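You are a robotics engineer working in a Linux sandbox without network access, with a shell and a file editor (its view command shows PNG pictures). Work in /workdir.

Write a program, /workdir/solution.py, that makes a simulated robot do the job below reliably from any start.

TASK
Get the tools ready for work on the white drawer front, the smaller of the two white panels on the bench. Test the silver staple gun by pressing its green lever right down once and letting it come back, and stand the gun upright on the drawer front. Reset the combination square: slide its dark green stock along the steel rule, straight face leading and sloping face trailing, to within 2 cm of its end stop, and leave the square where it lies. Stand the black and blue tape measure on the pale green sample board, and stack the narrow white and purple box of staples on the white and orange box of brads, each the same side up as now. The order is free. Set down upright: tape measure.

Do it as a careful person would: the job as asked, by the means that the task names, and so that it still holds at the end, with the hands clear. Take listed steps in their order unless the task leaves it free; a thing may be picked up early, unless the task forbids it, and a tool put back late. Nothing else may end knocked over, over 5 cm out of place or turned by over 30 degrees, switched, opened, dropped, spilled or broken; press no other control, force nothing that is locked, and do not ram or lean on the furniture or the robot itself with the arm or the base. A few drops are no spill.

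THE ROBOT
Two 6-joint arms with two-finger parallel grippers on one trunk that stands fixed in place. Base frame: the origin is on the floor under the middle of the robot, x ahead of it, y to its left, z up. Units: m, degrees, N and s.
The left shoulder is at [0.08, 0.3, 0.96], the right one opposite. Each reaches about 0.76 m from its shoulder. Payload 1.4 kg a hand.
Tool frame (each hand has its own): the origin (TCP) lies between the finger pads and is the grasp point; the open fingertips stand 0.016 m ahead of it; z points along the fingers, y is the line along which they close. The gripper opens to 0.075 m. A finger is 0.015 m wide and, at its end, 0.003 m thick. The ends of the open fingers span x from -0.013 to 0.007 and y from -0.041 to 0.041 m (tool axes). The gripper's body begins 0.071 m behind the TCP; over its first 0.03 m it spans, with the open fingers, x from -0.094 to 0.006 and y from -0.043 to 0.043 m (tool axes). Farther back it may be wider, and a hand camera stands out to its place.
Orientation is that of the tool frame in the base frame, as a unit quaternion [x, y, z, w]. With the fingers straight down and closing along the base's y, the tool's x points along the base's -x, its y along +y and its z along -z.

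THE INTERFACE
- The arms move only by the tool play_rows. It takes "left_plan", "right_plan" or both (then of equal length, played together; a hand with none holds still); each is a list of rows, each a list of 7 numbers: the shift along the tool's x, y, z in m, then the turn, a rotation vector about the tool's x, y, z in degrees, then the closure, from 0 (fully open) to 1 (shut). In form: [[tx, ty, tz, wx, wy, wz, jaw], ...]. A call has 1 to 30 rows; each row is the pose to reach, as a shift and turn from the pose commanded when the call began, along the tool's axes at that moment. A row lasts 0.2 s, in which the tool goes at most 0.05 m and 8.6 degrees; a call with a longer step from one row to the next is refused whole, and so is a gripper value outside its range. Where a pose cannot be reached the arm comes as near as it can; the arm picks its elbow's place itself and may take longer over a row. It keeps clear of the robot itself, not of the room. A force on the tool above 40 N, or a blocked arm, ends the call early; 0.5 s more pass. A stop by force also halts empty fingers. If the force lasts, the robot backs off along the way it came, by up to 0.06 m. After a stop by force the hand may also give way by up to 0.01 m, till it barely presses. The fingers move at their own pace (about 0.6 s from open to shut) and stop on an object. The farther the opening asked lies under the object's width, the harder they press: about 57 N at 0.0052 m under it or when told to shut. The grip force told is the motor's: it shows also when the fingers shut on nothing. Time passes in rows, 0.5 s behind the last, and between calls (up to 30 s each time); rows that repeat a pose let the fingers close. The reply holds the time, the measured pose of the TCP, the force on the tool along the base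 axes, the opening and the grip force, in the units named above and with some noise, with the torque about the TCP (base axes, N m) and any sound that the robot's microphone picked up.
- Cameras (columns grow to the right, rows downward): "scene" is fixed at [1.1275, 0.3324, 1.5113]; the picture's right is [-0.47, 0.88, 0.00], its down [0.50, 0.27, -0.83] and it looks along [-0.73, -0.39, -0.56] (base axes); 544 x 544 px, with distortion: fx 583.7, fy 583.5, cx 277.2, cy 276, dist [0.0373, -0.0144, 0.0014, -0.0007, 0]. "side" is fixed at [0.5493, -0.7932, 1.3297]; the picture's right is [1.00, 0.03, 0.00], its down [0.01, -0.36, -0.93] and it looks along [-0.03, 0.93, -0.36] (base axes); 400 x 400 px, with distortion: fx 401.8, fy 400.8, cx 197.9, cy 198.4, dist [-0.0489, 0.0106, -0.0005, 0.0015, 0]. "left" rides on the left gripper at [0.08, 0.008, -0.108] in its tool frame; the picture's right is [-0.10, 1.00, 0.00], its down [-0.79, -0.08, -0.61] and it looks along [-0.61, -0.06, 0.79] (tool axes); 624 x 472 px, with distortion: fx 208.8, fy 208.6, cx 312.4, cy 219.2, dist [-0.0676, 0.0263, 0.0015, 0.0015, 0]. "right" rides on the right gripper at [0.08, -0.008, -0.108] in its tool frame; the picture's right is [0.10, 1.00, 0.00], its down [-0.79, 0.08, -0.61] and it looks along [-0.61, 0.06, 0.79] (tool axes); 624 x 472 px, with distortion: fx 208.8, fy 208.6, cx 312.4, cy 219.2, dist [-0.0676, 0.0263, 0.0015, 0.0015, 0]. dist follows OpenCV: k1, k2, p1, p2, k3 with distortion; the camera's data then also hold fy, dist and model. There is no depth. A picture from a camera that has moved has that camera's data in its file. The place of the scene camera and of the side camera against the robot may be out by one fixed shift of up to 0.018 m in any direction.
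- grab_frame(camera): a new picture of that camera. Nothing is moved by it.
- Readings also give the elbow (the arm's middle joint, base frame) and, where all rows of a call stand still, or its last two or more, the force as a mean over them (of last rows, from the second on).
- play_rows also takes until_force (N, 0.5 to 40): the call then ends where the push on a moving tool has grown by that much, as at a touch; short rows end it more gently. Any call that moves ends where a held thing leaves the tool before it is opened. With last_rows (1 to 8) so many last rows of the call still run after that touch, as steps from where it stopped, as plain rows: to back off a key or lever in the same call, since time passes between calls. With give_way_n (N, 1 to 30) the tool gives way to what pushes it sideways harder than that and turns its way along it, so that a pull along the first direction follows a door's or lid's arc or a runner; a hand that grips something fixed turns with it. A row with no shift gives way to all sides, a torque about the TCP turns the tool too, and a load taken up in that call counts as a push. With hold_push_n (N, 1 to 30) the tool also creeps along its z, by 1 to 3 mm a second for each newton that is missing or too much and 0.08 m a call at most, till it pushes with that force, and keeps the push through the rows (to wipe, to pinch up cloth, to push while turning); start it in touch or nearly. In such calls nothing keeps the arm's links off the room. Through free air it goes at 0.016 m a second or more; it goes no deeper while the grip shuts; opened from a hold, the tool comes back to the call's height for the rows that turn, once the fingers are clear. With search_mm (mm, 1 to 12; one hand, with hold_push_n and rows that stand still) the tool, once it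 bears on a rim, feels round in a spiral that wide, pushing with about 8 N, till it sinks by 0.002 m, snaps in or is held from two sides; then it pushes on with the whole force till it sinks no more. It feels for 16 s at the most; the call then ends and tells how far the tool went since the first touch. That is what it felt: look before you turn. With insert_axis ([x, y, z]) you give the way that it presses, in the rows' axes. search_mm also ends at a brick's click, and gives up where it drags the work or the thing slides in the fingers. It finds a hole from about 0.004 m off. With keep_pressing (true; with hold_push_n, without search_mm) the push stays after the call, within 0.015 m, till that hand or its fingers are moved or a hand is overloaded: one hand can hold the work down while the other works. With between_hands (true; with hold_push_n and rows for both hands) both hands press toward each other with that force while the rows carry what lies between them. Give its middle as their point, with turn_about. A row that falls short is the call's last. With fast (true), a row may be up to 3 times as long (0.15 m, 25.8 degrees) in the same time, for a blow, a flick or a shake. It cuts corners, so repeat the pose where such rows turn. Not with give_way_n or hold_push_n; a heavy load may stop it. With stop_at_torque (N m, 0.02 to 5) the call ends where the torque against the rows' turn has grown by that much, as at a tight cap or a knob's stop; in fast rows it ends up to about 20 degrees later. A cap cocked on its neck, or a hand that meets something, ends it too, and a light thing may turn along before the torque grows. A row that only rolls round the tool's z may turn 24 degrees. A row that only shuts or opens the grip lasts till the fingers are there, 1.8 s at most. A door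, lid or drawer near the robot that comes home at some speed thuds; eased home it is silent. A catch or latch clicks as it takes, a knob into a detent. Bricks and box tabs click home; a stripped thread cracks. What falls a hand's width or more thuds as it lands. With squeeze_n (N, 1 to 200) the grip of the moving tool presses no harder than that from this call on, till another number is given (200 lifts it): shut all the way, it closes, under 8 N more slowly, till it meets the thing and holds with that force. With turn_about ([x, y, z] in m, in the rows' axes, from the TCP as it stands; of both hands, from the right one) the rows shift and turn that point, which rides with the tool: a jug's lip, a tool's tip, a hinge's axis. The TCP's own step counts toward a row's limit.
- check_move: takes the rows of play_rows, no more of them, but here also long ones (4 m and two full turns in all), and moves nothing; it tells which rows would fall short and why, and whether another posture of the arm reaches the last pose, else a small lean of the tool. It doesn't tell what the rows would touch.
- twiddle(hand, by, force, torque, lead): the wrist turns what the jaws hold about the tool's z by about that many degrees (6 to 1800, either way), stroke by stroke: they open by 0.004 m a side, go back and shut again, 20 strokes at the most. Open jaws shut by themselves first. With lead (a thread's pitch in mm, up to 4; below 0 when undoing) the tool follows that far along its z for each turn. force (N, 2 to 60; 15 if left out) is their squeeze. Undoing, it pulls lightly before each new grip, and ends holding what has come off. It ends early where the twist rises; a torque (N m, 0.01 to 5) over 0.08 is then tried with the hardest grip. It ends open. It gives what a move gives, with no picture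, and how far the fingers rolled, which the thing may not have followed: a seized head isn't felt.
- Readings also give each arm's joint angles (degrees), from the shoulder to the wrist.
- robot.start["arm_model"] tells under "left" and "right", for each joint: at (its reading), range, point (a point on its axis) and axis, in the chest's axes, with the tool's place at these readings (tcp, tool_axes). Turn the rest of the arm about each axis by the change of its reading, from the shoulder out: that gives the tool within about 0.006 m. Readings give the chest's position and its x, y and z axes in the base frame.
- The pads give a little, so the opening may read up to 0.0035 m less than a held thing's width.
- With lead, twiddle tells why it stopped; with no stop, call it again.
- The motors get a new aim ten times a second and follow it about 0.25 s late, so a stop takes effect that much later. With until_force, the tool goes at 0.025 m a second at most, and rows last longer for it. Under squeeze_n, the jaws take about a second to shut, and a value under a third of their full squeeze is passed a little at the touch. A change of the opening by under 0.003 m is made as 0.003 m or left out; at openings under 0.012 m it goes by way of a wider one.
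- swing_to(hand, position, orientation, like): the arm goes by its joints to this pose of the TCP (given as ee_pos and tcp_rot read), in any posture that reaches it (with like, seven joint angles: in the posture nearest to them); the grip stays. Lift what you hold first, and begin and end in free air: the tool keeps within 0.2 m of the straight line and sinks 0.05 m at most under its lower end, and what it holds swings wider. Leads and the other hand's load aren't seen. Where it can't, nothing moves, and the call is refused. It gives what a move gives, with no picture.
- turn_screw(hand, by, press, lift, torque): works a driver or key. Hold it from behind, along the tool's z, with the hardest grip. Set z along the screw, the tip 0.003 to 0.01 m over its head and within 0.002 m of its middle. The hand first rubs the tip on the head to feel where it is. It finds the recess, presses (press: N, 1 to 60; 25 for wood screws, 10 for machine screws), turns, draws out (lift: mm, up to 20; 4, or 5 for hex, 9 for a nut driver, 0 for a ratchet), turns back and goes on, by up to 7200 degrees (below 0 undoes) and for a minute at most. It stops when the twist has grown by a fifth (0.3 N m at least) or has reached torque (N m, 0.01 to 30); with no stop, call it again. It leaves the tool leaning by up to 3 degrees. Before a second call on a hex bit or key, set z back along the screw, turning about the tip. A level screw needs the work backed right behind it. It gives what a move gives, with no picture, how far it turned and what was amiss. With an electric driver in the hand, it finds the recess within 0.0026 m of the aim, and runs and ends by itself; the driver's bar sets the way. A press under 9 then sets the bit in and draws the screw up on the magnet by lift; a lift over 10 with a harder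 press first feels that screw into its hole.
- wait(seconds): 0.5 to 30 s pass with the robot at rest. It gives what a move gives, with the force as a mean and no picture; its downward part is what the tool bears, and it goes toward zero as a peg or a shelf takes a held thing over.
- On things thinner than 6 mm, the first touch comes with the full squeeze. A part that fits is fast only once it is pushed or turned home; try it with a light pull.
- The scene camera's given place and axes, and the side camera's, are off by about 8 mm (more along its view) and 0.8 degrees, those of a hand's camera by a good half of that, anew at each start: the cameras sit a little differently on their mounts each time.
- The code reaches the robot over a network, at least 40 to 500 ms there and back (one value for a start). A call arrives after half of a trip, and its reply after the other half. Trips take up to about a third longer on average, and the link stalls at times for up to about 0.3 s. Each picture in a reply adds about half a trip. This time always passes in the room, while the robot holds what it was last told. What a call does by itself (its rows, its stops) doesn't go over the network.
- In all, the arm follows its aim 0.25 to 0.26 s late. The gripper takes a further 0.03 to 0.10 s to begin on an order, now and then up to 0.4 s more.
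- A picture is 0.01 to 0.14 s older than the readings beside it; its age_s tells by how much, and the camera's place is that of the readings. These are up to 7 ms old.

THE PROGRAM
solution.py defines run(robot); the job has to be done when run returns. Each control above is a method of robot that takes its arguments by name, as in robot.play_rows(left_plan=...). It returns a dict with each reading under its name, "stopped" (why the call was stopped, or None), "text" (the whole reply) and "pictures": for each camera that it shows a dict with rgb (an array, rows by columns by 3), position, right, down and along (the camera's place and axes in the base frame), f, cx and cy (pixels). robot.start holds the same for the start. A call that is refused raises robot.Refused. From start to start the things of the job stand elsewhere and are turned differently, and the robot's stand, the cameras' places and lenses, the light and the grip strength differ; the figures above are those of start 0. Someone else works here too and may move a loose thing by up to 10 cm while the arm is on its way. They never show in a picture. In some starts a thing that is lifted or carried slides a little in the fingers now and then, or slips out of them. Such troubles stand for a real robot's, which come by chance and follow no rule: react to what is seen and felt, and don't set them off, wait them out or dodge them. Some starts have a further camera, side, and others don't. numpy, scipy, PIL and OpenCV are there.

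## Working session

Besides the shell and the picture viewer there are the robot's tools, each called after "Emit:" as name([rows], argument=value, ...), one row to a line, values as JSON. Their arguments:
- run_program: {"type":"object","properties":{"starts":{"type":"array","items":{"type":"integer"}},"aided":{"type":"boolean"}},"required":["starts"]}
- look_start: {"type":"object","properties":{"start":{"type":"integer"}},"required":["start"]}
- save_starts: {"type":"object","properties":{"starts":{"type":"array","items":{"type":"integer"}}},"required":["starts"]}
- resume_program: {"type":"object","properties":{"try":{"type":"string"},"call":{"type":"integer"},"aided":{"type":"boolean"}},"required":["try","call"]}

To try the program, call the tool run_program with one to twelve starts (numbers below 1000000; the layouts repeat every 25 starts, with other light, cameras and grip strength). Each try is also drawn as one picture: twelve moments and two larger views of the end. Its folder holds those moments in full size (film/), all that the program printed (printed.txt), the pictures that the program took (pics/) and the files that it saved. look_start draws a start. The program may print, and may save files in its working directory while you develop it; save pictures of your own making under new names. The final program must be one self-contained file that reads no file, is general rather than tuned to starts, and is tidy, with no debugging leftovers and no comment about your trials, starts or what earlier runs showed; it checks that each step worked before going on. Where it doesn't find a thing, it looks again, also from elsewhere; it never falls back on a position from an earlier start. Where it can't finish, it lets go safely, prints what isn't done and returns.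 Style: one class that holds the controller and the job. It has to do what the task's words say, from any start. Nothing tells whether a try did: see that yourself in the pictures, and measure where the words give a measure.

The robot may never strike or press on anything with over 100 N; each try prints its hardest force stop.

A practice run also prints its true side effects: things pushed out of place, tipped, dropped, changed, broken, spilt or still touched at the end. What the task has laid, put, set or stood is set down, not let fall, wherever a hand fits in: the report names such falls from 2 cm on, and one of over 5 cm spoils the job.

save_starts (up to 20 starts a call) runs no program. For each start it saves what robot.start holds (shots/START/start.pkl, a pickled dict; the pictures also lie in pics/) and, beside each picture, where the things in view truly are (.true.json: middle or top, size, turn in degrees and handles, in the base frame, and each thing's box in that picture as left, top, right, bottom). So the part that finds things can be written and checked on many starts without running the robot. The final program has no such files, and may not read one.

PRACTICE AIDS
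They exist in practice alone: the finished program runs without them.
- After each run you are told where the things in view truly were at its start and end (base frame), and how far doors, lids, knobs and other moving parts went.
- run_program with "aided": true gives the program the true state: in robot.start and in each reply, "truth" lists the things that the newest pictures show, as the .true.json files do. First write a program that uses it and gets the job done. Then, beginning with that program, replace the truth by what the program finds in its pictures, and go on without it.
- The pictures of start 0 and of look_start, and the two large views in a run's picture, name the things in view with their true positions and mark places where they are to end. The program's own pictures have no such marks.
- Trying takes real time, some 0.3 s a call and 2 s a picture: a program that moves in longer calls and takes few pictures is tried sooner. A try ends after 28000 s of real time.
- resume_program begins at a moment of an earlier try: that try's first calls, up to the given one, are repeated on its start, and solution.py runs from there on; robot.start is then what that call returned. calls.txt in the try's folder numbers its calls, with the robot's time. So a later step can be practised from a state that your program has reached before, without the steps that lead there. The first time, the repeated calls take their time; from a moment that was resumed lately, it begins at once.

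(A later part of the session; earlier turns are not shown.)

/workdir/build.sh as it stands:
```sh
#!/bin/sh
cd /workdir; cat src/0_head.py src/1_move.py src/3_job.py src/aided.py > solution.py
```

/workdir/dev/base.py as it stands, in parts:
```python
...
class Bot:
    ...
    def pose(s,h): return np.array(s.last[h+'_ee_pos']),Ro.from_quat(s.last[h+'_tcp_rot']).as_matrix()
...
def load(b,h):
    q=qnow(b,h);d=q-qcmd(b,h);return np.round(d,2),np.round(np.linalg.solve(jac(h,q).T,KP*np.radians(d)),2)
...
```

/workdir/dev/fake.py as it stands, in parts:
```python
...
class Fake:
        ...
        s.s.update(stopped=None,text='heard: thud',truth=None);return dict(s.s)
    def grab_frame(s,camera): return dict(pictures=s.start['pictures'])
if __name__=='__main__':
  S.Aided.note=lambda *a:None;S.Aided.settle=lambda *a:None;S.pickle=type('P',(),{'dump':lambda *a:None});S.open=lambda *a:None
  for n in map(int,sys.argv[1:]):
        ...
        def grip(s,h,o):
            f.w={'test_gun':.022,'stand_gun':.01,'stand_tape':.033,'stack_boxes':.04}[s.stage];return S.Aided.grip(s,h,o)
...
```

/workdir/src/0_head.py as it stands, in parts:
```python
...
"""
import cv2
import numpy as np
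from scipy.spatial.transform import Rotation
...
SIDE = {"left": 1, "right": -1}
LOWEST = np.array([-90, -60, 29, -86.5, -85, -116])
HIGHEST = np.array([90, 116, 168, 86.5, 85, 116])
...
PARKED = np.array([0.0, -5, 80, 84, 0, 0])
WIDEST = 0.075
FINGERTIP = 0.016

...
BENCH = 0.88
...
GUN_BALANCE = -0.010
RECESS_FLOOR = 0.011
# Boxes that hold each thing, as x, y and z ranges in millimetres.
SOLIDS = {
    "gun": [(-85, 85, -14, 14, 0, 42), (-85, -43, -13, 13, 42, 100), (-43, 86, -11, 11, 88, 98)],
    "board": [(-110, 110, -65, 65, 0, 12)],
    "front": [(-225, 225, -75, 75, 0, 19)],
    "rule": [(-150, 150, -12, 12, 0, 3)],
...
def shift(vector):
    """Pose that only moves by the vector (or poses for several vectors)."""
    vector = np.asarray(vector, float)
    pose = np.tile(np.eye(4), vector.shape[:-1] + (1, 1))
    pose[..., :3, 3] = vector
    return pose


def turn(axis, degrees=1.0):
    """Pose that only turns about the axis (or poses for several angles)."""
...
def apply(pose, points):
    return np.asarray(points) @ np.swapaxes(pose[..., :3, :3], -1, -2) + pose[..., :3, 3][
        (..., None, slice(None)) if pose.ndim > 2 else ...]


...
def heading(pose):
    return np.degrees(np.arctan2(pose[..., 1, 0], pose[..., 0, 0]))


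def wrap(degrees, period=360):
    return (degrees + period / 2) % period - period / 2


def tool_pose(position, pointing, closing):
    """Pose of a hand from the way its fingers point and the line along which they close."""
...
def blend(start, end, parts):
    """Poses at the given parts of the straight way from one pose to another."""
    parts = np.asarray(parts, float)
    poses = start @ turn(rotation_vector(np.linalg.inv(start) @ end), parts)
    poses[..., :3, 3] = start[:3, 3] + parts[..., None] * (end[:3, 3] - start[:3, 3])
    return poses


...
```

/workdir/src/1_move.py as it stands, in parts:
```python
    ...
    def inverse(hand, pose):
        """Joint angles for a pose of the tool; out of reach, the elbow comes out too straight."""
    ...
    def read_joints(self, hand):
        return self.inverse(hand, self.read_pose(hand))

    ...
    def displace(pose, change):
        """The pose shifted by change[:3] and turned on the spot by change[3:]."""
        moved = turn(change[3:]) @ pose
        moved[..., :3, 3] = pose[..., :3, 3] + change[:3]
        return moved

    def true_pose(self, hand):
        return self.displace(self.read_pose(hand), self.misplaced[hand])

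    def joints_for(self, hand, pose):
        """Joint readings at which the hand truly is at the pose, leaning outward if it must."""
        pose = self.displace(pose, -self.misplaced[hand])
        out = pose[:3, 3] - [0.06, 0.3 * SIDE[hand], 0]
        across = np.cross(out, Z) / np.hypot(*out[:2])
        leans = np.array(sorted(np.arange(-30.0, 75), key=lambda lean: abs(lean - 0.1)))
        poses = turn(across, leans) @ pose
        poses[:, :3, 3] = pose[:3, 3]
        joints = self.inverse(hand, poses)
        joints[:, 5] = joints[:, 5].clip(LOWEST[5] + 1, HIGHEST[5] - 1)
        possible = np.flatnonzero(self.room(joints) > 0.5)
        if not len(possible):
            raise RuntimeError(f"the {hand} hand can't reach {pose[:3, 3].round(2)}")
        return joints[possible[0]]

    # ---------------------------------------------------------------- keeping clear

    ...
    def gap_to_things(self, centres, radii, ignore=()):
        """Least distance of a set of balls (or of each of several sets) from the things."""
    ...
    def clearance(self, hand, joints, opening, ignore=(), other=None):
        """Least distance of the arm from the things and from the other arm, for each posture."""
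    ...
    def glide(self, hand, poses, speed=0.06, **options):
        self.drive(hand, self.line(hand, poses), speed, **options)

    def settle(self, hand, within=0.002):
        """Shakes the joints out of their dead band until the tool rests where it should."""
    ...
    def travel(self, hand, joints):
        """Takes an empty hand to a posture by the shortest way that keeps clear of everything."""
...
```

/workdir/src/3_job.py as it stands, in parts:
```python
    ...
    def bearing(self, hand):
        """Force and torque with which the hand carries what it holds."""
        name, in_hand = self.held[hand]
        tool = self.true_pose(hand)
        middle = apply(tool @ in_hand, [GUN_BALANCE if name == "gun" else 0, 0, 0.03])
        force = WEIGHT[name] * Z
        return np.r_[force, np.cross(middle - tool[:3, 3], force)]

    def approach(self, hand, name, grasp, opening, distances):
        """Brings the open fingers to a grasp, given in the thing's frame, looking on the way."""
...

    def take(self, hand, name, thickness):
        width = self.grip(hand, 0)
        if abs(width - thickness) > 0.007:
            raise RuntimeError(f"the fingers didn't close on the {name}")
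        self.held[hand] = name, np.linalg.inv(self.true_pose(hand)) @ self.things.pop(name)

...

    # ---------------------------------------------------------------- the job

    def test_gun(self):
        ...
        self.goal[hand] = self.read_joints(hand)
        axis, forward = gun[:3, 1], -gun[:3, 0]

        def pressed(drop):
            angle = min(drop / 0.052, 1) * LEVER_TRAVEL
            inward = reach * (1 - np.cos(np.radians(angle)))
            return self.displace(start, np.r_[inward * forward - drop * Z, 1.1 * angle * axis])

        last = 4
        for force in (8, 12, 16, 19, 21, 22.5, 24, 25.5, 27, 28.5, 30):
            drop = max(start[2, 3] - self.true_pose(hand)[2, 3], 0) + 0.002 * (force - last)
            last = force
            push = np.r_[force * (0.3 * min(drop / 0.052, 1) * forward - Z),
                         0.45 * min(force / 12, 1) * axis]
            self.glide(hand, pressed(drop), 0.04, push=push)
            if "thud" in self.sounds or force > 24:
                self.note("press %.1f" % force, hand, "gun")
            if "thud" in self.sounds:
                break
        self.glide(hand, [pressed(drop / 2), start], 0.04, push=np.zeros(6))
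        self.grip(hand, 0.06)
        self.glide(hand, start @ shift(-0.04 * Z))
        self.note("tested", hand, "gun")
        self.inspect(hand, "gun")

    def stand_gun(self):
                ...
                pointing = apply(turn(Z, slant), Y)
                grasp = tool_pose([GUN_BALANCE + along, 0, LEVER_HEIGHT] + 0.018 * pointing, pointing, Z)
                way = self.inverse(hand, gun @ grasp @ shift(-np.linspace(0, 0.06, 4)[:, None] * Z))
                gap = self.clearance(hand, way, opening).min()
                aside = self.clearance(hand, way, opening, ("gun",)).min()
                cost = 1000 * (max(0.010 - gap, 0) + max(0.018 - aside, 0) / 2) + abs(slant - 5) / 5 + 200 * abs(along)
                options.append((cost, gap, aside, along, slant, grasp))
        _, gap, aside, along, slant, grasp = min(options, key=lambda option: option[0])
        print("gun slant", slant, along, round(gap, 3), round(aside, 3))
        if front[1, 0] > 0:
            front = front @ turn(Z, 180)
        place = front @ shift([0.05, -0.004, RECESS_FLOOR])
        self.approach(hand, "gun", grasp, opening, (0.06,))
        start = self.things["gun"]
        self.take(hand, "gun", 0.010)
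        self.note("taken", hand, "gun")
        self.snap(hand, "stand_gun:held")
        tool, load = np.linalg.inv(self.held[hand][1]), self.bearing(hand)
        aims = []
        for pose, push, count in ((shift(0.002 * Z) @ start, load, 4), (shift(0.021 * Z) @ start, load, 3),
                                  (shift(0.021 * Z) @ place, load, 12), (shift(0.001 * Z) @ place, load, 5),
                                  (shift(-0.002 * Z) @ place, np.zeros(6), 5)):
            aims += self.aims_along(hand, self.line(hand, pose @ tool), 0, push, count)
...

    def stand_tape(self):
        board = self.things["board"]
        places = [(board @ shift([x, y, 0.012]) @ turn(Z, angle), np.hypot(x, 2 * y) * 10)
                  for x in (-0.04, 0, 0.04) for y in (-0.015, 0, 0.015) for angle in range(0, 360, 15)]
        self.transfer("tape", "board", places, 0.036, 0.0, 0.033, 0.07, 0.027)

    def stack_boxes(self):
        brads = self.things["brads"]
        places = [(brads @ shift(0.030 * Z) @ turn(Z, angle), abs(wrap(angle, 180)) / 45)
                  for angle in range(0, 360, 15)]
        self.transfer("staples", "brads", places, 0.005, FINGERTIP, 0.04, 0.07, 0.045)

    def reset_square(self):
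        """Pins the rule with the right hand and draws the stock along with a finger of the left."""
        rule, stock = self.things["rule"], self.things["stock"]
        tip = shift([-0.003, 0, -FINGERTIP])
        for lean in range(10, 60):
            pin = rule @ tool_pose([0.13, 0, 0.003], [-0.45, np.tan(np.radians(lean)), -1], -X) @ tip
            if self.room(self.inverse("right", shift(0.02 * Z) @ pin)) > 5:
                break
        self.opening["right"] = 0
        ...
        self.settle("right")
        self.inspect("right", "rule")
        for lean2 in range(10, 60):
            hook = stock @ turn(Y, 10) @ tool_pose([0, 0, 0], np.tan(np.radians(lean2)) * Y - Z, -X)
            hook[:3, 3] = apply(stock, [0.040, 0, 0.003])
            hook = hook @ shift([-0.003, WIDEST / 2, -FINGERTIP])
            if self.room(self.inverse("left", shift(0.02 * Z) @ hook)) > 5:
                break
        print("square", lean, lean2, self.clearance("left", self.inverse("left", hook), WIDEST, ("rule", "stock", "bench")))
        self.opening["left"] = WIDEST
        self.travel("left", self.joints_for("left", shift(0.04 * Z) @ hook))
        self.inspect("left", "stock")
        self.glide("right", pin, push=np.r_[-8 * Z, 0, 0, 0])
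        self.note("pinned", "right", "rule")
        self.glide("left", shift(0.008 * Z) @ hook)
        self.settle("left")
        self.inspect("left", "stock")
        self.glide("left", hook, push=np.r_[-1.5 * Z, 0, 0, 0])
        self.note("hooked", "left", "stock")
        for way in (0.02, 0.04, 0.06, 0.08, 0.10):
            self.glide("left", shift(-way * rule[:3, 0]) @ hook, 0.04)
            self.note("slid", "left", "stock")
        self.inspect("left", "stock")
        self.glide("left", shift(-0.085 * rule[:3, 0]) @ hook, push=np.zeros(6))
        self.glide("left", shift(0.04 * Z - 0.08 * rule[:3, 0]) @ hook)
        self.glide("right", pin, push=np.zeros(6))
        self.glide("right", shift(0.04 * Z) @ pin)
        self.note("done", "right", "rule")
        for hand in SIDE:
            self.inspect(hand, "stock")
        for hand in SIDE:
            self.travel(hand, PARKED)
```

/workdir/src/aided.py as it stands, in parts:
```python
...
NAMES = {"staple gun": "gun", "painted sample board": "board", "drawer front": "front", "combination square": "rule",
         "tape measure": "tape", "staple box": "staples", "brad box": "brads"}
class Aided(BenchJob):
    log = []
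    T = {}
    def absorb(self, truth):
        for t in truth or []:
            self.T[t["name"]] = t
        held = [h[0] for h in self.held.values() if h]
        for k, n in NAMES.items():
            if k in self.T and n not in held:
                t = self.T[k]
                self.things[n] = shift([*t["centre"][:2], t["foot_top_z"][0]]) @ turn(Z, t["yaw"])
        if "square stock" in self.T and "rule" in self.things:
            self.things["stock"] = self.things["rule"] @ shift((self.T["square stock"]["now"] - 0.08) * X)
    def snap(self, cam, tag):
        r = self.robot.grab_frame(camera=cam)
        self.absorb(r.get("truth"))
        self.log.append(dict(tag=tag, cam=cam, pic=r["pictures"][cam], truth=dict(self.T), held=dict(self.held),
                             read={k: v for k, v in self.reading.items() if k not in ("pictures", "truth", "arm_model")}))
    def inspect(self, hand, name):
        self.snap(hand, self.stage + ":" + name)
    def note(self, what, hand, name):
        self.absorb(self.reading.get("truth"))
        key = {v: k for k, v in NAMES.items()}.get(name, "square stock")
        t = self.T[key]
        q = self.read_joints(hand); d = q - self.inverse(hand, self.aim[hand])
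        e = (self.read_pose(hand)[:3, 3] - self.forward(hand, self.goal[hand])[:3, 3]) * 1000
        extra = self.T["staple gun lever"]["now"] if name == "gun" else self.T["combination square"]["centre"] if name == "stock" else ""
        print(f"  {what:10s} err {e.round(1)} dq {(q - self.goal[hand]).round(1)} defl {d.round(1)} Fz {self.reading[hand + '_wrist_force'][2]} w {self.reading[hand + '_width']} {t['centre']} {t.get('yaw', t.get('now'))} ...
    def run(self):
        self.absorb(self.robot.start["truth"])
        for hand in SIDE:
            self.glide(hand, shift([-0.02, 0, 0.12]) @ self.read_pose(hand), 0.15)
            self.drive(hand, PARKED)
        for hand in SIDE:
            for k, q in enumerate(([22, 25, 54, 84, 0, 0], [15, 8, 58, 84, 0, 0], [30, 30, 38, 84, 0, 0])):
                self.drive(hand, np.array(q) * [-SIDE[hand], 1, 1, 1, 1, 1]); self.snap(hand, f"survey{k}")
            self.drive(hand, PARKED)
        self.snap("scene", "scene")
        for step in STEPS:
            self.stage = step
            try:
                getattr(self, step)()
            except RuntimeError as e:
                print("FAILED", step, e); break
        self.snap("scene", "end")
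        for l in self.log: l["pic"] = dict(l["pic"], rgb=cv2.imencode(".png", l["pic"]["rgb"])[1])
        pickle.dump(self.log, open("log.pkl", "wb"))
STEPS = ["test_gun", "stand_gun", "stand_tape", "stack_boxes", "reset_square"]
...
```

View /workdir/runs/015_start0/film.png

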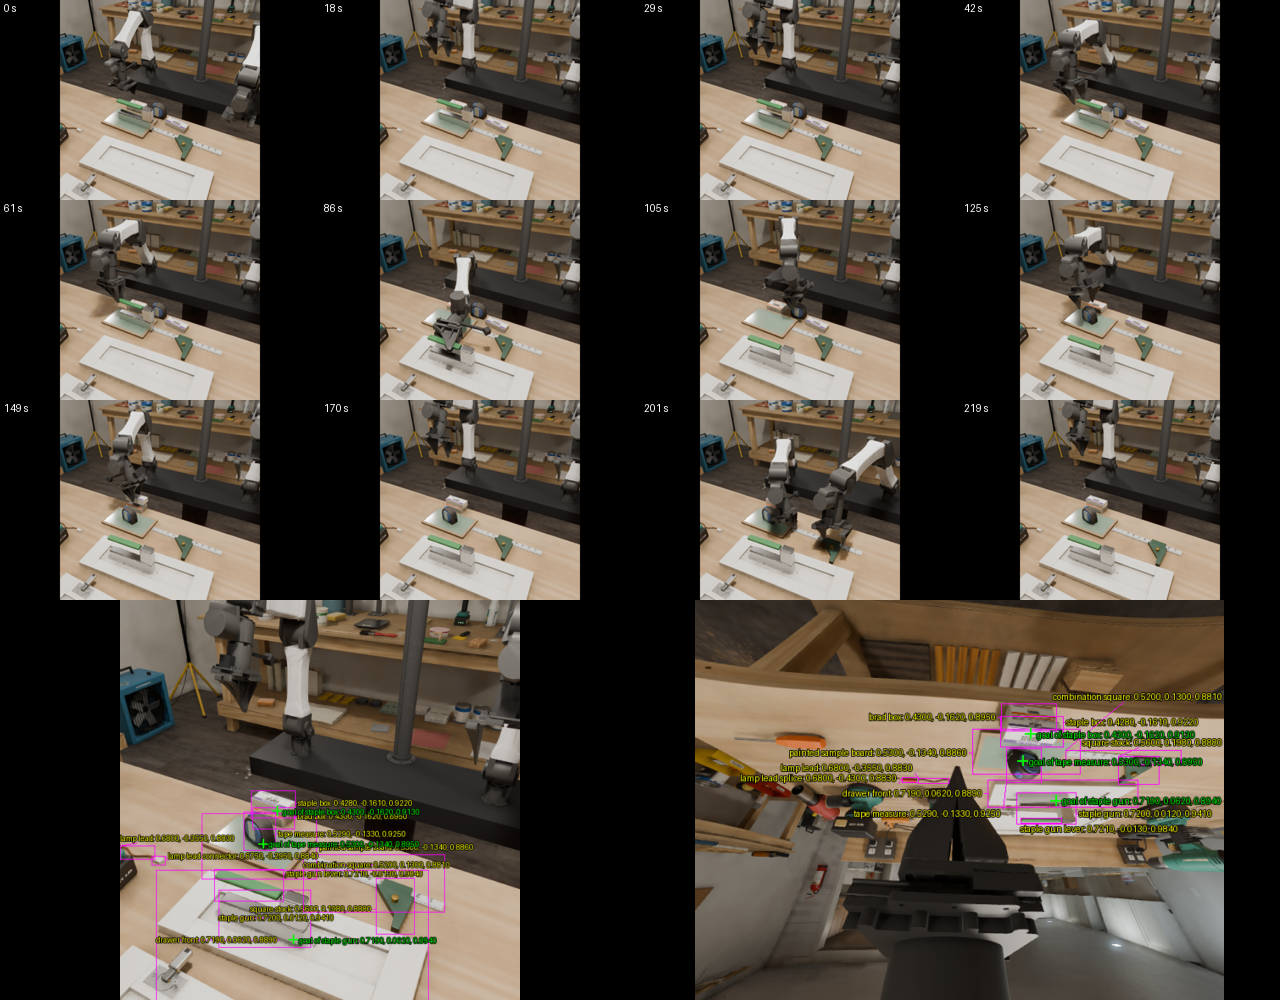

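```bash
cd /workdir; head -c 1500 runs/015_start7/calls.txt; echo; grep -rhi "short\|reach" runs/*/printed.txt runs/*/calls.txt | cut -c1-250 | sort | uniq -c | sort -rn | head -8; python - <<'E'
import pickle
L=pickle.load(open('/workdir/runs/015_start0/log.pkl','rb'))
print([l['tag'] for l in L]); print(L[8]['read']['text'])
E
```

```text
1 2.0 s play_rows
2 4.1 s play_rows
3 6.1 s play_rows
4 8.1 s play_rows
5 10.6 s play_rows
6 10.7 s grab_frame
7 12.6 s play_rows
8 12.7 s grab_frame
9 14.8 s play_rows
10 14.9 s grab_frame
11 17.8 s play_rows
12 20.3 s play_rows
13 20.4 s grab_frame
14 22.3 s play_rows
15 22.4 s grab_frame
16 24.5 s play_rows
17 24.6 s grab_frame
18 27.5 s play_rows
19 27.6 s grab_frame
20 32.1 s play_rows
21 32.3 s grab_frame
22 34.4 s play_rows
23 34.5 s grab_frame
24 36.1 s play_rows
25 39.4 s play_rows
26 42.6 s play_rows
27 42.7 s grab_frame
28 44.8 s play_rows
29 46.9 s play_rows
30 48.5 s play_rows
31 50.1 s play_rows
32 51.8 s play_rows
33 53.2 s play_rows
34 54.5 s play_rows
35 55.7 s play_rows
36 56.9 s play_rows
37 58.2 s play_rows
38 59.6 s play_rows
39 61.3 s play_rows
40 61.5 s grab_frame

      1 {'stopped': None, 'text': 'every row is in reach', 'every row is in reach': '', 'truth': [{'name': 'staple gun lever', 'centre': [0.53, -0.125, 0.985], 'handles': [[0.53, -0.16, 0.99]], 'moves': 'turns', 'axis': [1.0, 0.0, 0.0], 'pivot': [0.53, -0.06
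['survey0', 'survey1', 'survey2', 'survey0', 'survey1', 'survey2', 'scene', 'test_gun:gun', 'test_gun:gun', 'test_gun:gun', 'test_gun:gun', 'stand_gun:gun', 'stand_gun:gun', 'stand_gun:held', 'stand_gun:down', 'stand_gun:gun', 'stand_tape:tape', 'stand_tape:tape', 'stand_tape:tape', 'stand_tape:tape', 'stand_tape:board', 'stand_tape:tape', 'stack_boxes:staples', 'stack_boxes:staples', 'stack_boxes:staples', 'stack_boxes:staples', 'stack_boxes:brads', 'stack_boxes:staples', 'reset_square:rule', 'reset_square:rule', 'reset_square:stock', 'reset_square:stock', 'reset_square:stock', 'reset_square:stock', 'reset_square:stock', 'end']
clock: 36.3
left_ee_pos: [0.3231, 0.2999, 1.1052]
left_tcp_rot: [-0.002, 0.983, 0.004, 0.183]
left_wrist_force: [1.9, 0.2, 1.7]
left_ft_torque: [0.04, -0.04, -0.01]
left_width: 0.075
left_grip_force: 0.0
left_joint angles: [0.3, -5.0, 0.0, 79.8, 84.2, 90.6, 0.4]
left_elbow: [0.0569, 0.2999, 1.2229]
right_ee_pos: [0.5241, -0.18, 1.0131]
right_tcp_rot: [0.705, 0.703, 0.068, 0.067]
right_wrist_force: [-6.1, -1.7, -2.9]
right_ft_torque: [0.02, 0.01, 0.03]
right_width: 0.0601
right_grip_force: 0.1
right_joint angles: [9.9, 39.5, 0.0, 44.5, 85.2, 91.8, 99.8]
right_elbow: [0.245, -0.268, 1.164]
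right joints allow a turn about the tool's z of: [10.0, -10.0]
chest position: [-0.0, 0.0, 0.9602]
chest axes: [[1.0, 0.0, 0.0], [0.0, 1.0, 0.0], [0.0, 0.0, 1.0]]
```

```bash
cd /workdir; python - <<'E'
p='src/0_head.py'; s=open(p).read()
s=s.replace('''RECESS_FLOOR = 0.011
''','''RECESS_FLOOR = 0.011
THICKNESS = {"gun": 0.009, "tape": 0.032, "staples": 0.040}
# Ways to take a thing across its width: height of the fingertips, opening, and how awkward it is.
GRIPS = {"tape": [(0.020, 0.070, 0), (0.030, 0.070, 0.5), (0.020, 0.054, 1), (0.030, 0.054, 1.5)],
         "staples": [(0.005, 0.070, 0), (0.005, 0.057, 1), (0.010, 0.057, 2)]}
''')
open(p,'w').write(s)

p='src/3_job.py'; s=open(p).read()
old=s[s.index('    def take(self'):s.index('    # ---------------------------------------------------------------- the job')]
new='''    def take(self, hand, name):
        if abs(self.grip(hand, 0) - THICKNESS[name]) > 0.006:
            raise RuntimeError(f"the fingers didn't close on the {name}")
        self.held[hand] = name, np.linalg.inv(self.true_pose(hand)) @ self.things.pop(name)

    def carry(self, hand, poses, speed=0.06, **options):
        """Takes the held thing through poses of its own."""
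        self.glide(hand, np.array(poses) @ np.linalg.inv(self.held[hand][1]), speed, **options)

    def set_down(self, hand, place, opening, back):
        name, in_hand = self.held[hand]
        self.carry(hand, [shift(0.004 * Z) @ place], 0.03)
        self.note("low", hand, name)
        self.carry(hand, [shift(-0.002 * Z) @ place], 0.02, push=np.zeros(6))
        self.note("down", hand, name)
        self.things[name], self.held[hand] = place, None
        self.grip(hand, opening)
        self.glide(hand, place @ np.linalg.inv(in_hand) @ shift(-back * Z), 0.05)
        self.note("left", hand, name)
        self.inspect(hand, name)

    def plan_transfer(self, name, places, costs):
        """Cheapest way to take a thing to one of the places: cost, hand, grasp, opening, place."""
        start = self.things[name]
        lift = shift((max(places[0, 2, 3] - start[2, 3], 0) + 0.015) * Z)
        options = []
        for hand, side, tilt, (height, opening, awkward) in product(
                SIDE, (1, -1), np.arange(-60, 61, 7.5), GRIPS[name]):
            pointing = apply(turn(Y, tilt), -Z)
            middle = height + FINGERTIP * (1 if name == "tape" else -pointing[2])
            grasp = tool_pose(middle * Z, pointing, side * Y) @ shift(0.002 * X)
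            pick = self.inverse(hand, np.array([start, lift @ start]) @ grasp)
            if self.room(pick).min() < 1:
                continue
            ends = self.inverse(hand, shift([[[0, 0, 0]], [[0, 0, 0.015]]]) @ places @ grasp)
            room = np.minimum(self.room(ends).min(0), self.room(pick).min())
            cost = (costs + awkward + abs(tilt) / 45 + np.maximum(10 - room, 0) / 5
                    + np.abs(wrap(heading(places) - heading(start))) / 120
                    + np.abs(ends[0, :, 4]) / 90 + np.abs(ends[0, :, 5] - pick[0, 5]) / 240)
            cost[room < 1] = np.inf
            options += [(cost[i], hand, grasp, opening, places[i])
                        for i in np.argsort(cost)[:3] if room[i] > 1]
        best = (np.inf,)
        for cost, hand, grasp, opening, place in sorted(options, key=lambda option: option[0]):
            if cost > best[0]:
                break
            level = shift((start[2, 3] - place[2, 3]) * Z) @ place
            way = self.inverse(hand, lift @ blend(start, level, np.linspace(0, 1, 12)) @ grasp)
            if np.abs(np.diff(way, axis=0)).max() > 40 or self.room(way).min() < -6:
                continue
            ends = self.inverse(hand, np.array([start, place]) @ grasp)
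            gap = self.clearance(hand, np.vstack([ends, way]), opening,
                                 (name, "bench", "board", "brads", "rule")).min()
            low = self.clearance(hand, ends, opening, (name,)).min()
            cost += max(0.015 - gap, 0) / 0.004 + max(0.003 - low, 0) / 0.001
            if gap > 0.002 and cost < best[0]:
                best = cost, hand, grasp, opening, place
        return best

    def relay_places(self, name, target):
        """Free places on the bench between a thing and where it has to go, with their costs."""
        start, brads = self.things[name], self.things["brads"]
        places = np.array([shift([brads[0, 3] + x, y, BENCH]) @ turn(Z, angle)
                           for x in (0, 0.015) for angle in range(0, 360, 30)
                           for y in np.linspace(start[1, 3], target[1, 3], 12)])
        ends = np.linspace(-0.035, 0.035, 5)[:, None] * X + 0.01 * Z
        free = self.gap_to_things(apply(places, ends), 0.02, (name, "bench")) > 0.02
        costs = 20 * np.abs(places[:, 1, 3] - target[1, 3]) + np.abs(wrap(heading(places) - 90, 180)) / 45
        return places[free], costs[free]

    def move_thing(self, name, support, spots, costs):
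        """Puts a thing on one of the spots of its support, by way of the bench if it is too far."""
        places = self.things[support] @ spots
        plan = self.plan_transfer(name, places, costs)
        if plan[0] > 4.5:
            relay = self.plan_transfer(name, *self.relay_places(name, places[0]))
            if relay[0] < plan[0] + 3:
                self.transfer(name, None, *relay)
                plan = self.plan_transfer(name, self.things[support] @ spots, costs)
        if plan[0] == np.inf:
            raise RuntimeError(f"there is no way to move the {name}")
        self.transfer(name, support, *plan)

    def transfer(self, name, support, cost, hand, grasp, opening, place):
        print(name, hand, round(cost, 1), "tilt", np.degrees(np.arcsin(grasp[0, 2])).round(), opening, grasp[2, 3].round(3),
              "turn", wrap(heading(place) - heading(self.things[name])).round(), "" if support else place[:2, 3])
        spot = np.linalg.inv(self.things[support]) @ place if support else None
        self.approach(hand, name, grasp, opening, (0.065, 0.035) if name == "tape" else (0.06, 0.03))
        start = self.things[name]
        lift = max(place[2, 3] - start[2, 3], 0) + 0.015
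        self.take(hand, name)
        self.note("taken", hand, name)
        self.carry(hand, [shift(0.002 * Z) @ start], push=self.bearing(hand))
        self.carry(hand, [shift(lift * Z) @ start], 0.05)
        self.note("lifted", hand, name)
        self.inspect(hand, name)
        if support:
            place = self.things[support] @ spot
        self.carry(hand, [shift((start[2, 3] + lift - place[2, 3]) * Z) @ place], 0.08)
        self.settle(hand)
        self.note("over", hand, name)
        if support:
            self.inspect(hand, support)
            place = self.things[support] @ spot
        self.set_down(hand, place, opening, 0.06)
        self.travel(hand, PARKED)

'''
s=s.replace(old,new)
old=s[s.index('        last = 4\n'):s.index('        self.glide(hand, [pressed(drop / 2), start]')]
new='''        last = 4
        for force in (8, 12, 16, 19, 21.5, 23.5, 25, 26, 27, 28, 29):
            drop = max(start[2, 3] - self.true_pose(hand)[2, 3], 0) + 0.002 * (force - last)
            last = force
            push = np.r_[force * (0.3 * min(drop / 0.052, 1) * forward - Z),
                         0.45 * min(force / 12, 1) * axis]
            self.glide(hand, pressed(drop), 0.04, push=push)
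            strain = np.abs(self.inverse(hand, self.aim[hand]) - self.read_joints(hand)).max()
            if force > 23:
                self.note("press %.1f drop %.1f" % (force, 1000 * (start[2, 3] - self.true_pose(hand)[2, 3])), hand, "gun")
            if strain > 9.0:
                break
'''
s=s.replace(old,new)
s=s.replace('self.take(hand, "gun", 0.010)','self.take(hand, "gun")')
old=s[s.index('    def stand_tape(self'):s.index('    def reset_square(self')]
new='''    def stand_tape(self):
        spots = np.array([shift([x, y, 0.012]) @ turn(Z, angle) for x in (0, -0.04, 0.04)
                          for y in (0, -0.015, 0.015) for angle in range(0, 360, 15)])
        self.move_thing("tape", "board", spots, 10 * np.hypot(spots[:, 0, 3], 2 * spots[:, 1, 3]))

    def stack_boxes(self):
        spots = shift(0.030 * Z) @ turn(Z, np.arange(0, 360, 15))
        self.move_thing("staples", "brads", spots, np.abs(wrap(heading(spots), 180)) / 45)

'''
s=s.replace(old,new)
old=s[s.index('        for way in (0.02, 0.04'):s.index('        self.glide("right", pin, push=np.zeros(6))')]
new='''        along, weight = -rule[:3, 0], np.r_[-1.5 * Z, 0, 0, 0]
        way = 0.08 + (np.linalg.inv(rule) @ stock)[0, 3] - 0.008 + 0.016
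        self.glide("left", shift(0.016 * along) @ hook, push=weight + np.r_[4 * along, 0, 0, 0])
        self.note("touched", "left", "stock")
        self.glide("left", shift(way * along) @ hook, 0.03)
        self.note("slid", "left", "stock")
        self.inspect("left", "stock")
        self.glide("left", shift((way - 0.012) * along) @ hook, push=np.zeros(6))
        self.glide("left", shift(0.04 * Z + (way - 0.015) * along) @ hook)
'''
s=s.replace(old,new)
s=s.replace('''        print("square", lean, lean2, self.clearance("left", self.inverse("left", hook), WIDEST, ("rule", "stock", "bench")))
''','')
s=s.replace('''        print("gun slant", slant, along, round(gap, 3), round(aside, 3))
''','')
open(p,'w').write(s)
p='src/0_head.py'; s=open(p).read()
s=s.replace('import cv2\n','from itertools import product\n\nimport cv2\n'); open(p,'w').write(s)

p='src/aided.py'; s=open(p).read()
s=s.replace('''        print(f"  {what:10s}''','''        NOTES.append(f"  {what:10s}''')
s=s.replace('class Aided(BenchJob):','''NOTES = []
KNOWN = ("clock", "left", "right", "chest", "heard")
class Aided(BenchJob):
    def send(self, hand, aims, **options):
        try:
            super().send(hand, aims, **options)
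        finally:
            odd = [l for l in self.reading["text"].splitlines() if not l.startswith(KNOWN)]
            if odd or self.sounds: NOTES.append(f"TEXT {self.reading['clock']} {odd} {self.sounds}")
''')
s=s.replace('''        for t in truth or []:
''','''        for t in truth or []:
            if t["name"] in NAMES and t["name"] in self.T and NAMES[t["name"]] in self.things:
                d = np.array(t["centre"]) - self.T[t["name"]]["centre"]
                if np.abs(d).max() > 0.015: NOTES.append(f"JUMP {self.reading['clock']} {getattr(self, 'stage', '')} {t['name']} {d} {t['yaw'] - self.T[t['name']]['yaw']} tilt {t['tilt']} R {self.reading['right_ee_pos']} L {self.reading['left_ee_pos']}")
''')
s=s.replace('''            self.stage = step
''','''            self.stage = step; NOTES.append(step)
''')
s=s.replace('''print("FAILED", step, e); break''','''print("FAILED", step, e); NOTES.append(f"FAILED {e}")
                for hand in SIDE: self.snap(hand, "failed")
                try:
                    self.robot.wait(seconds=1); self.snap("scene", "failed"); self.note("failed", "right", "gun")
                    for hand in SIDE:
                        self.held[hand] = None; self.push[hand] = np.zeros(6); self.grip(hand, WIDEST)
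                        self.glide(hand, shift(0.03 * Z) @ self.true_pose(hand) @ shift(-0.04 * Z)); self.snap("scene", "failed"); self.travel(hand, PARKED)
                except RuntimeError as e:
                    print("no recovery", e); break''')
s=s.replace('''        pickle.dump(self.log''','''        open("notes.txt", "w").write("\\n".join(NOTES))
        pickle.dump(self.log''')
open(p,'w').write(s)
p='dev/fake.py'; s=open(p).read()
s=s.replace("S.open=lambda *a:None","S.open=lambda *a:open('/dev/null','w')").replace("    def grab_frame","    def wait(s,seconds):pass\n    def grab_frame")
open(p,'w').write(s)
E
./build.sh; python dev/fake.py $(seq 0 24) 2>&1 | tr '\n' ' ' | sed 's/==/\n/g'
```

```text
 start 0 FAILED test_gun the right hand can't reach [ 0.53 -0.17  0.43] tape right 0.9 tilt -22.0 0.07 0.035 turn -15.0  staples right 2.0 tilt -30.0 0.07 0.018 turn 8.0  rows 744 cpu 1.4 
 start 1 FAILED test_gun the right hand can't reach [ 0.53 -0.22  0.43] tape right 0.9 tilt -22.0 0.07 0.035 turn -15.0  staples right 1.6 tilt -22.0 0.07 0.021 turn -34.0  rows 771 cpu 1.3 
 start 2 FAILED test_gun the right hand can't reach [ 0.53 -0.22  0.43] tape right 0.9 tilt -22.0 0.07 0.035 turn -15.0  staples left 4.0 tilt -45.0 0.07 0.015 turn 1.0  rows 767 cpu 1.3 
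 start 3 FAILED test_gun the right hand can't reach [ 0.58 -0.27  0.46] tape right 1.2 tilt 30.0 0.07 0.037 turn -17.0  staples right 2.6 tilt 30.0 0.07 0.018 turn 61.0  rows 770 cpu 1.3 
 start 4 FAILED test_gun the right hand can't reach [ 0.58 -0.27  0.46] tape right 1.2 tilt -30.0 0.07 0.037 turn -15.0  staples left 6.0 tilt 22.0 0.07 0.019 turn -8.0 [ 0.48   -0.0309] FAILED stack_boxes there is no way to move the staples rows 780 cpu 1.4 
 start 5 FAILED test_gun the right hand can't reach [ 0.53 -0.17  0.43] tape right 0.8 tilt 22.0 0.07 0.035 turn -7.0  staples left 3.4 tilt -38.0 0.07 0.016 turn -52.0  rows 749 cpu 1.5 
 start 6 FAILED test_gun the right hand can't reach [ 0.53 -0.22  0.43] tape right 0.9 tilt -22.0 0.07 0.035 turn -21.0  staples right 1.6 tilt 30.0 0.07 0.018 turn -5.0  rows 768 cpu 1.2 
 start 7 FAILED test_gun the right hand can't reach [ 0.58 -0.22  0.45] tape right 1.3 tilt 30.0 0.07 0.035 turn -40.0  staples left 6.4 tilt -30.0 0.057 0.018 turn -15.0 [ 0.48   -0.0145] staples right 1.5 tilt 30.0 0.07 0.018 turn 0.0  rows 833 cpu 1.7 
 start 8 FAILED test_gun the right hand can't reach [ 0.53 -0.22  0.43] tape left 1.7 tilt -53.0 0.07 0.034 turn 8.0  staples right 3.2 tilt -38.0 0.07 0.016 turn 40.0  rows 785 cpu 1.4 
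 start 9 FAILED test_gun the right hand can't reach [ 0.53 -0.17  0.43] tape right 0.9 tilt 22.0 0.07 0.035 turn -14.0  staples left 11.0 tilt -30.0 0.057 0.025 turn -26.0 [0.43   0.0201] staples right 0.9 tilt 15.0 0.07 0.02 turn 30.0  rows 840 cpu 2.6 
 start 10 FAILED test_gun the right hand can't reach [ 0.53 -0.22  0.43] tape right 0.7 tilt 15.0 0.07 0.035 turn -26.0  staples right 1.6 tilt 30.0 0.07 0.018 turn 4.0  rows 761 cpu 1.3 
 start 11 FAILED test_gun the right hand can't reach [ 0.53 -0.27  0.43] tape right 0.6 tilt -15.0 0.07 0.037 turn -15.0  staples right 2.4 tilt 22.0 0.07 0.021 turn -38.0  rows 787 cpu 1.4 
 start 12 FAILED test_gun the right hand can't reach [ 0.53 -0.17  0.43] tape right 0.9 tilt -22.0 0.07 0.035 turn -15.0  staples right 3.8 tilt -38.0 0.07 0.016 turn 21.0  rows 755 cpu 1.5 
 start 13 FAILED test_gun the right hand can't reach [ 0.53 -0.27  0.43] tape right 0.6 tilt -15.0 0.07 0.037 turn -15.0  staples right 1.9 tilt -22.0 0.07 0.019 turn 84.0  rows 795 cpu 1.4 
 start 14 FAILED test_gun the right hand can't reach [ 0.53 -0.22  0.43] tape right 0.8 tilt 22.0 0.07 0.035 turn -10.0  staples right 3.8 tilt -38.0 0.07 0.019 turn -37.0  rows 786 cpu 1.6 
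 start 15 FAILED test_gun the right hand can't reach [ 0.53 -0.27  0.43] tape right 0.6 tilt -15.0 0.07 0.037 turn -15.0  staples right 3.1 tilt -30.0 0.07 0.018 turn -79.0  rows 787 cpu 1.5 
 start 16 FAILED test_gun the right hand can't reach [ 0.53 -0.22  0.43] tape right 0.9 tilt -22.0 0.07 0.035 turn -15.0  staples right 7.4 tilt 30.0 0.057 0.025 turn -11.0  rows 772 cpu 2.3 
 start 17 FAILED test_gun the right hand can't reach [ 0.53 -0.22  0.43] tape right 0.9 tilt -22.0 0.07 0.035 turn -14.0  staples left 5.4 tilt 15.0 0.057 0.02 turn 4.0 [ 0.43   -0.0196] staples right 0.6 tilt -15.0 0.07 0.02 turn 0.0  rows 863 cpu 2.0 
 start 18 FAILED test_gun the right hand can't reach [ 0.53 -0.22  0.43] tape right 4.0 tilt 22.0 0.07 0.045 turn -21.0  staples left 10.6 tilt 38.0 0.057 0.024 turn -29.0 [ 0.43  -0.054] staples right 2.0 tilt -15.0 0.057 0.02 turn 30.0  rows 857 cpu 3.2 
 start 19 FAILED test_gun the right hand can't reach [ 0.58 -0.27  0.46] tape right 0.7 tilt 22.0 0.07 0.035 turn 9.0  staples right 3.6 tilt 38.0 0.07 0.016 turn -4.0  rows 745 cpu 1.5 
 start 20 FAILED test_gun the right hand can't reach [ 0.58 -0.22  0.45] tape right 1.7 tilt -30.0 0.07 0.045 turn 3.0  staples right 2.4 tilt 30.0 0.07 0.018 turn 68.0  rows 761 cpu 1.5 
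 start 21 FAILED test_gun the right hand can't reach [ 0.53 -0.17  0.43] tape right 0.9 tilt 22.0 0.07 0.035 turn -22.0  staples left 3.2 tilt 38.0 0.07 0.016 turn -36.0  rows 746 cpu 1.5 
 start 22 FAILED test_gun the right hand can't reach [ 0.53 -0.17  0.43] tape right 0.9 tilt -22.0 0.07 0.035 turn -15.0  staples right 3.0 tilt 38.0 0.07 0.016 turn 30.0  rows 754 cpu 1.5 
 start 23 FAILED test_gun the right hand can't reach [ 0.53 -0.22  0.43] tape right 0.9 tilt -22.0 0.07 0.035 turn -15.0  staples right 2.6 tilt -30.0 0.057 0.018 turn 3.0  rows 765 cpu 1.4 
 start 24 FAILED test_gun the right hand can't reach [ 0.53 -0.27  0.43] tape right 0.8 tilt -15.0 0.07 0.035 turn -34.0  staples right 1.4 tilt -22.0 0.07 0.019 turn 43.0  rows 763 cpu 1.3 
```

```bash
cd /workdir; python - <<'E'
p='src/1_move.py'; s=open(p).read()
old=s[s.index('    def joints_for(self'):s.index('    # ---------------------------------------------------------------- keeping clear')]
new='''    def reach(self, hand, poses, margin=0.5):
        """Joint angles for poses, leaning the hand outward where it must, and by how much."""
        poses = np.reshape(poses, (-1, 1, 4, 4))
        out = poses[:, 0, :3, 3] - [0.06, 0.3 * SIDE[hand], 0]
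        across = np.cross(out, Z) / np.hypot(out[:, :1], out[:, 1:2])
        leaning = turn(across[:, None], np.tile(LEANS, (len(poses), 1))) @ poses
        leaning[..., :3, 3] = poses[..., :3, 3]
        joints = self.inverse(hand, leaning)
        possible = self.room(joints * [1, 1, 1, 1, 1, 0]) > margin
        first = possible.argmax(1)
        return joints[np.arange(len(poses)), first], np.where(possible.any(1), abs(LEANS[first]), np.inf)

    def joints_for(self, hand, pose):
        """Joint readings at which the hand truly is at the pose, or leans as little as it can."""
        (joints,), (lean,) = self.reach(hand, self.displace(pose, -self.misplaced[hand]))
        if lean == np.inf:
            raise RuntimeError(f"the {hand} hand can't reach {pose[:3, 3].round(2)}")
        return joints.clip(LOWEST + 0.5, HIGHEST - 0.5)

'''
s=s.replace(old,new); open(p,'w').write(s)
p='src/0_head.py'; s=open(p).read()
s=s.replace('WIDEST = 0.075\n','LEANS = np.array(sorted(np.arange(-30.0, 75), key=lambda lean: abs(lean - 0.1)))\nWIDEST = 0.075\n')
s=s.replace('''[(0.005, 0.070, 0), (0.005, 0.057, 1), (0.010, 0.057, 2)]''','''[(0.005, 0.070, 0), (0.009, 0.070, 0.5), (0.005, 0.057, 1), (0.009, 0.057, 1.5)]''')
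open(p,'w').write(s)
p='src/3_job.py'; s=open(p).read()
old=s[s.index('        options = []\n        for hand, side, tilt'):s.index('    def relay_places')]
new='''        options = []
        for hand, side, tilt, (height, opening, awkward) in product(
                SIDE, (1, -1), np.arange(-52.5, 53, 7.5), GRIPS[name]):
            pointing = apply(turn(Y, tilt), -Z)
            middle = height + FINGERTIP * (1 if name == "tape" else -pointing[2])
            grasp = tool_pose(middle * Z, pointing, side * Y) @ shift(0.002 * X)
            (pick,), (lean,) = self.reach(hand, start @ grasp, 2)
            if lean > 10 or self.room(pick) < 2:
                continue
            ends = self.inverse(hand, shift([[[0, 0, 0]], [[0, 0, 0.015]]]) @ places @ grasp)
            room = self.room(ends).min(0)
            cost = (costs + awkward + abs(tilt) / 45 + lean / 4 + np.maximum(10 - room, 0) / 5
                    + max(8 - self.room(pick), 0) / 10 + np.abs(ends[0, :, 4]) / 90
                    + np.abs(wrap(heading(places) - heading(start))) / 120
                    + np.abs(ends[0, :, 5] - pick[5]) / 240)
            cost[room < 1] = np.inf
            options += [(cost[i], hand, grasp, opening, places[i], np.array([pick, ends[0, i]]))
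                        for i in np.argsort(cost)[:3] if room[i] > 1]
        best = (np.inf,)
        for cost, hand, grasp, opening, place, ends in sorted(options, key=lambda option: option[0]):
            if cost > best[0]:
                break
            level = shift((start[2, 3] - place[2, 3]) * Z) @ place
            way, leans = self.reach(hand, lift @ blend(start, level, np.linspace(0, 1, 8)) @ grasp)
            if np.abs(np.diff(way, axis=0)).max() > 50 or self.room(way).min() < 0 or leans.max() > 20:
                continue
            gap = self.clearance(hand, np.vstack([ends, way]), opening,
                                 (name, "bench", "board", "brads", "rule")).min()
            low = self.clearance(hand, ends, opening, (name,)).min()
            cost += leans.max() / 20 + max(0.015 - gap, 0) / 0.004 + max(0.003 - low, 0) / 0.001
            if gap > 0.002 and cost < best[0]:
                best = cost, hand, grasp, opening, place
        return best

'''
s=s.replace(old,new)
old=s[s.index('        self.held[hand] = name, np.linalg.inv(self.true_pose'):s.index('    def carry(self')]
new='''        in_hand = np.linalg.inv(self.true_pose(hand)) @ self.things.pop(name)
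        if name != "gun":  # the pads draw a light thing to their middle and square it up
            across = in_hand[:3, 1]
            in_hand = turn(np.degrees(np.cross(across, np.sign(across[1]) * Y))) @ in_hand
            in_hand[1, 3] = 0
        self.held[hand] = name, in_hand

'''
s=s.replace(old,new)
s=s.replace("drop = max(start[2, 3] - self.true_pose(hand)[2, 3], 0) + 0.002 * (force - last)","drop = np.clip(start[2, 3] - self.true_pose(hand)[2, 3] + 0.002 * (force - last), 0, 0.06)")
s=s.replace('''        self.carry(hand, [shift(0.002 * Z) @ start], push=self.bearing(hand))
        self.carry(hand, [shift(lift * Z) @ start], 0.05)''','''        self.carry(hand, [shift(0.004 * Z) @ start], push=self.bearing(hand))
        self.carry(hand, [shift(lift * Z) @ start], 0.05)''')
open(p,'w').write(s)
E
./build.sh; python dev/fake.py $(seq 0 24) 2>&1 | tr '\n' ' ' | sed 's/==/\n/g'
```

```text
 start 0 tape right 0.9 tilt -22.0 0.07 0.035 turn -15.0  staples right 1.6 tilt -30.0 0.07 0.018 turn 8.0  rows 678 cpu 1.2 
 start 1 tape right 0.9 tilt -22.0 0.07 0.035 turn -15.0  staples right 0.6 tilt -8.0 0.07 0.021 turn -19.0  rows 673 cpu 1.2 
 start 2 tape right 0.9 tilt -22.0 0.07 0.035 turn -15.0  staples right 1.1 tilt 15.0 0.07 0.021 turn -29.0  rows 674 cpu 1.2 
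 start 3 tape right 1.2 tilt 30.0 0.07 0.037 turn -17.0  staples right 2.0 tilt 22.0 0.07 0.019 turn 61.0  rows 704 cpu 1.4 
 start 4 tape right 1.2 tilt -30.0 0.07 0.037 turn -15.0  staples left 6.0 tilt 22.0 0.07 0.019 turn -8.0 [ 0.48   -0.0309] staples right 1.7 tilt 0.0 0.07 0.021 turn -30.0  rows 785 cpu 1.6 
 start 5 tape right 0.8 tilt 22.0 0.07 0.035 turn -7.0  staples left 2.6 tilt -38.0 0.07 0.02 turn -52.0  rows 678 cpu 1.4 
 start 6 tape right 0.9 tilt -22.0 0.07 0.035 turn -21.0  staples right 1.0 tilt 22.0 0.07 0.019 turn -5.0  rows 684 cpu 1.2 
 start 7 tape right 1.3 tilt 30.0 0.07 0.035 turn -40.0  staples right 4.4 tilt 15.0 0.07 0.021 turn -15.0  rows 695 cpu 1.7 
 start 8 tape left 1.7 tilt -53.0 0.07 0.034 turn 8.0  staples right 2.1 tilt -30.0 0.07 0.018 turn 40.0  rows 699 cpu 1.4 
 start 9 tape right 0.9 tilt 22.0 0.07 0.035 turn -14.0  staples left 11.2 tilt 15.0 0.07 0.025 turn -56.0 [0.43   0.0201] staples right 1.3 tilt 15.0 0.07 0.02 turn 60.0  rows 801 cpu 3.3 
 start 10 tape right 0.7 tilt 15.0 0.07 0.035 turn -26.0  staples right 1.1 tilt 22.0 0.07 0.019 turn 4.0  rows 673 cpu 1.3 
 start 11 tape right 0.6 tilt -15.0 0.07 0.037 turn -15.0  staples right 0.6 tilt 8.0 0.07 0.021 turn -23.0  rows 686 cpu 1.3 
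 start 12 tape right 0.9 tilt -22.0 0.07 0.035 turn -15.0  staples right 2.2 tilt -38.0 0.07 0.02 turn 21.0  rows 686 cpu 1.3 
 start 13 tape right 0.6 tilt -15.0 0.07 0.037 turn -15.0  staples right 1.6 tilt -15.0 0.07 0.02 turn -96.0  rows 686 cpu 1.3 
 start 14 tape right 0.8 tilt 22.0 0.07 0.035 turn -10.0  staples right 1.7 tilt -30.0 0.07 0.02 turn -37.0  rows 696 cpu 1.5 
 start 15 tape right 0.6 tilt -15.0 0.07 0.037 turn -15.0  staples right 2.2 tilt -22.0 0.07 0.019 turn -64.0  rows 690 cpu 1.4 
 start 16 tape right 0.9 tilt -22.0 0.07 0.035 turn -15.0  staples right 6.5 tilt 15.0 0.07 0.025 turn -11.0  rows 691 cpu 2.9 
 start 17 tape right 0.9 tilt -22.0 0.07 0.035 turn -14.0  staples right 3.3 tilt -45.0 0.057 0.019 turn 4.0  rows 687 cpu 1.5 
 start 18 tape right 4.0 tilt 22.0 0.07 0.045 turn -21.0  staples left 11.1 tilt 38.0 0.057 0.023 turn -29.0 [ 0.43  -0.054] staples right 1.0 tilt 0.0 0.07 0.021 turn 30.0  rows 764 cpu 3.4 
 start 19 tape right 0.7 tilt 22.0 0.07 0.035 turn 9.0  staples right 2.2 tilt 30.0 0.07 0.022 turn -4.0  rows 681 cpu 1.5 
 start 20 tape right 1.7 tilt -30.0 0.07 0.045 turn 3.0  staples right 2.4 tilt 30.0 0.07 0.018 turn 68.0  rows 695 cpu 1.6 
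 start 21 tape right 0.9 tilt 22.0 0.07 0.035 turn -22.0  staples left 2.4 tilt 38.0 0.07 0.02 turn -36.0  rows 677 cpu 1.5 
 start 22 tape right 0.9 tilt -22.0 0.07 0.035 turn -15.0  staples right 2.3 tilt 38.0 0.07 0.02 turn 30.0  rows 685 cpu 1.5 
 start 23 tape right 0.9 tilt -22.0 0.07 0.035 turn -15.0  staples right 1.6 tilt -22.0 0.07 0.023 turn 3.0  rows 675 cpu 1.4 
 start 24 tape right 0.8 tilt -15.0 0.07 0.035 turn -34.0  staples right 1.2 tilt -15.0 0.07 0.02 turn 43.0  rows 667 cpu 1.4 
```

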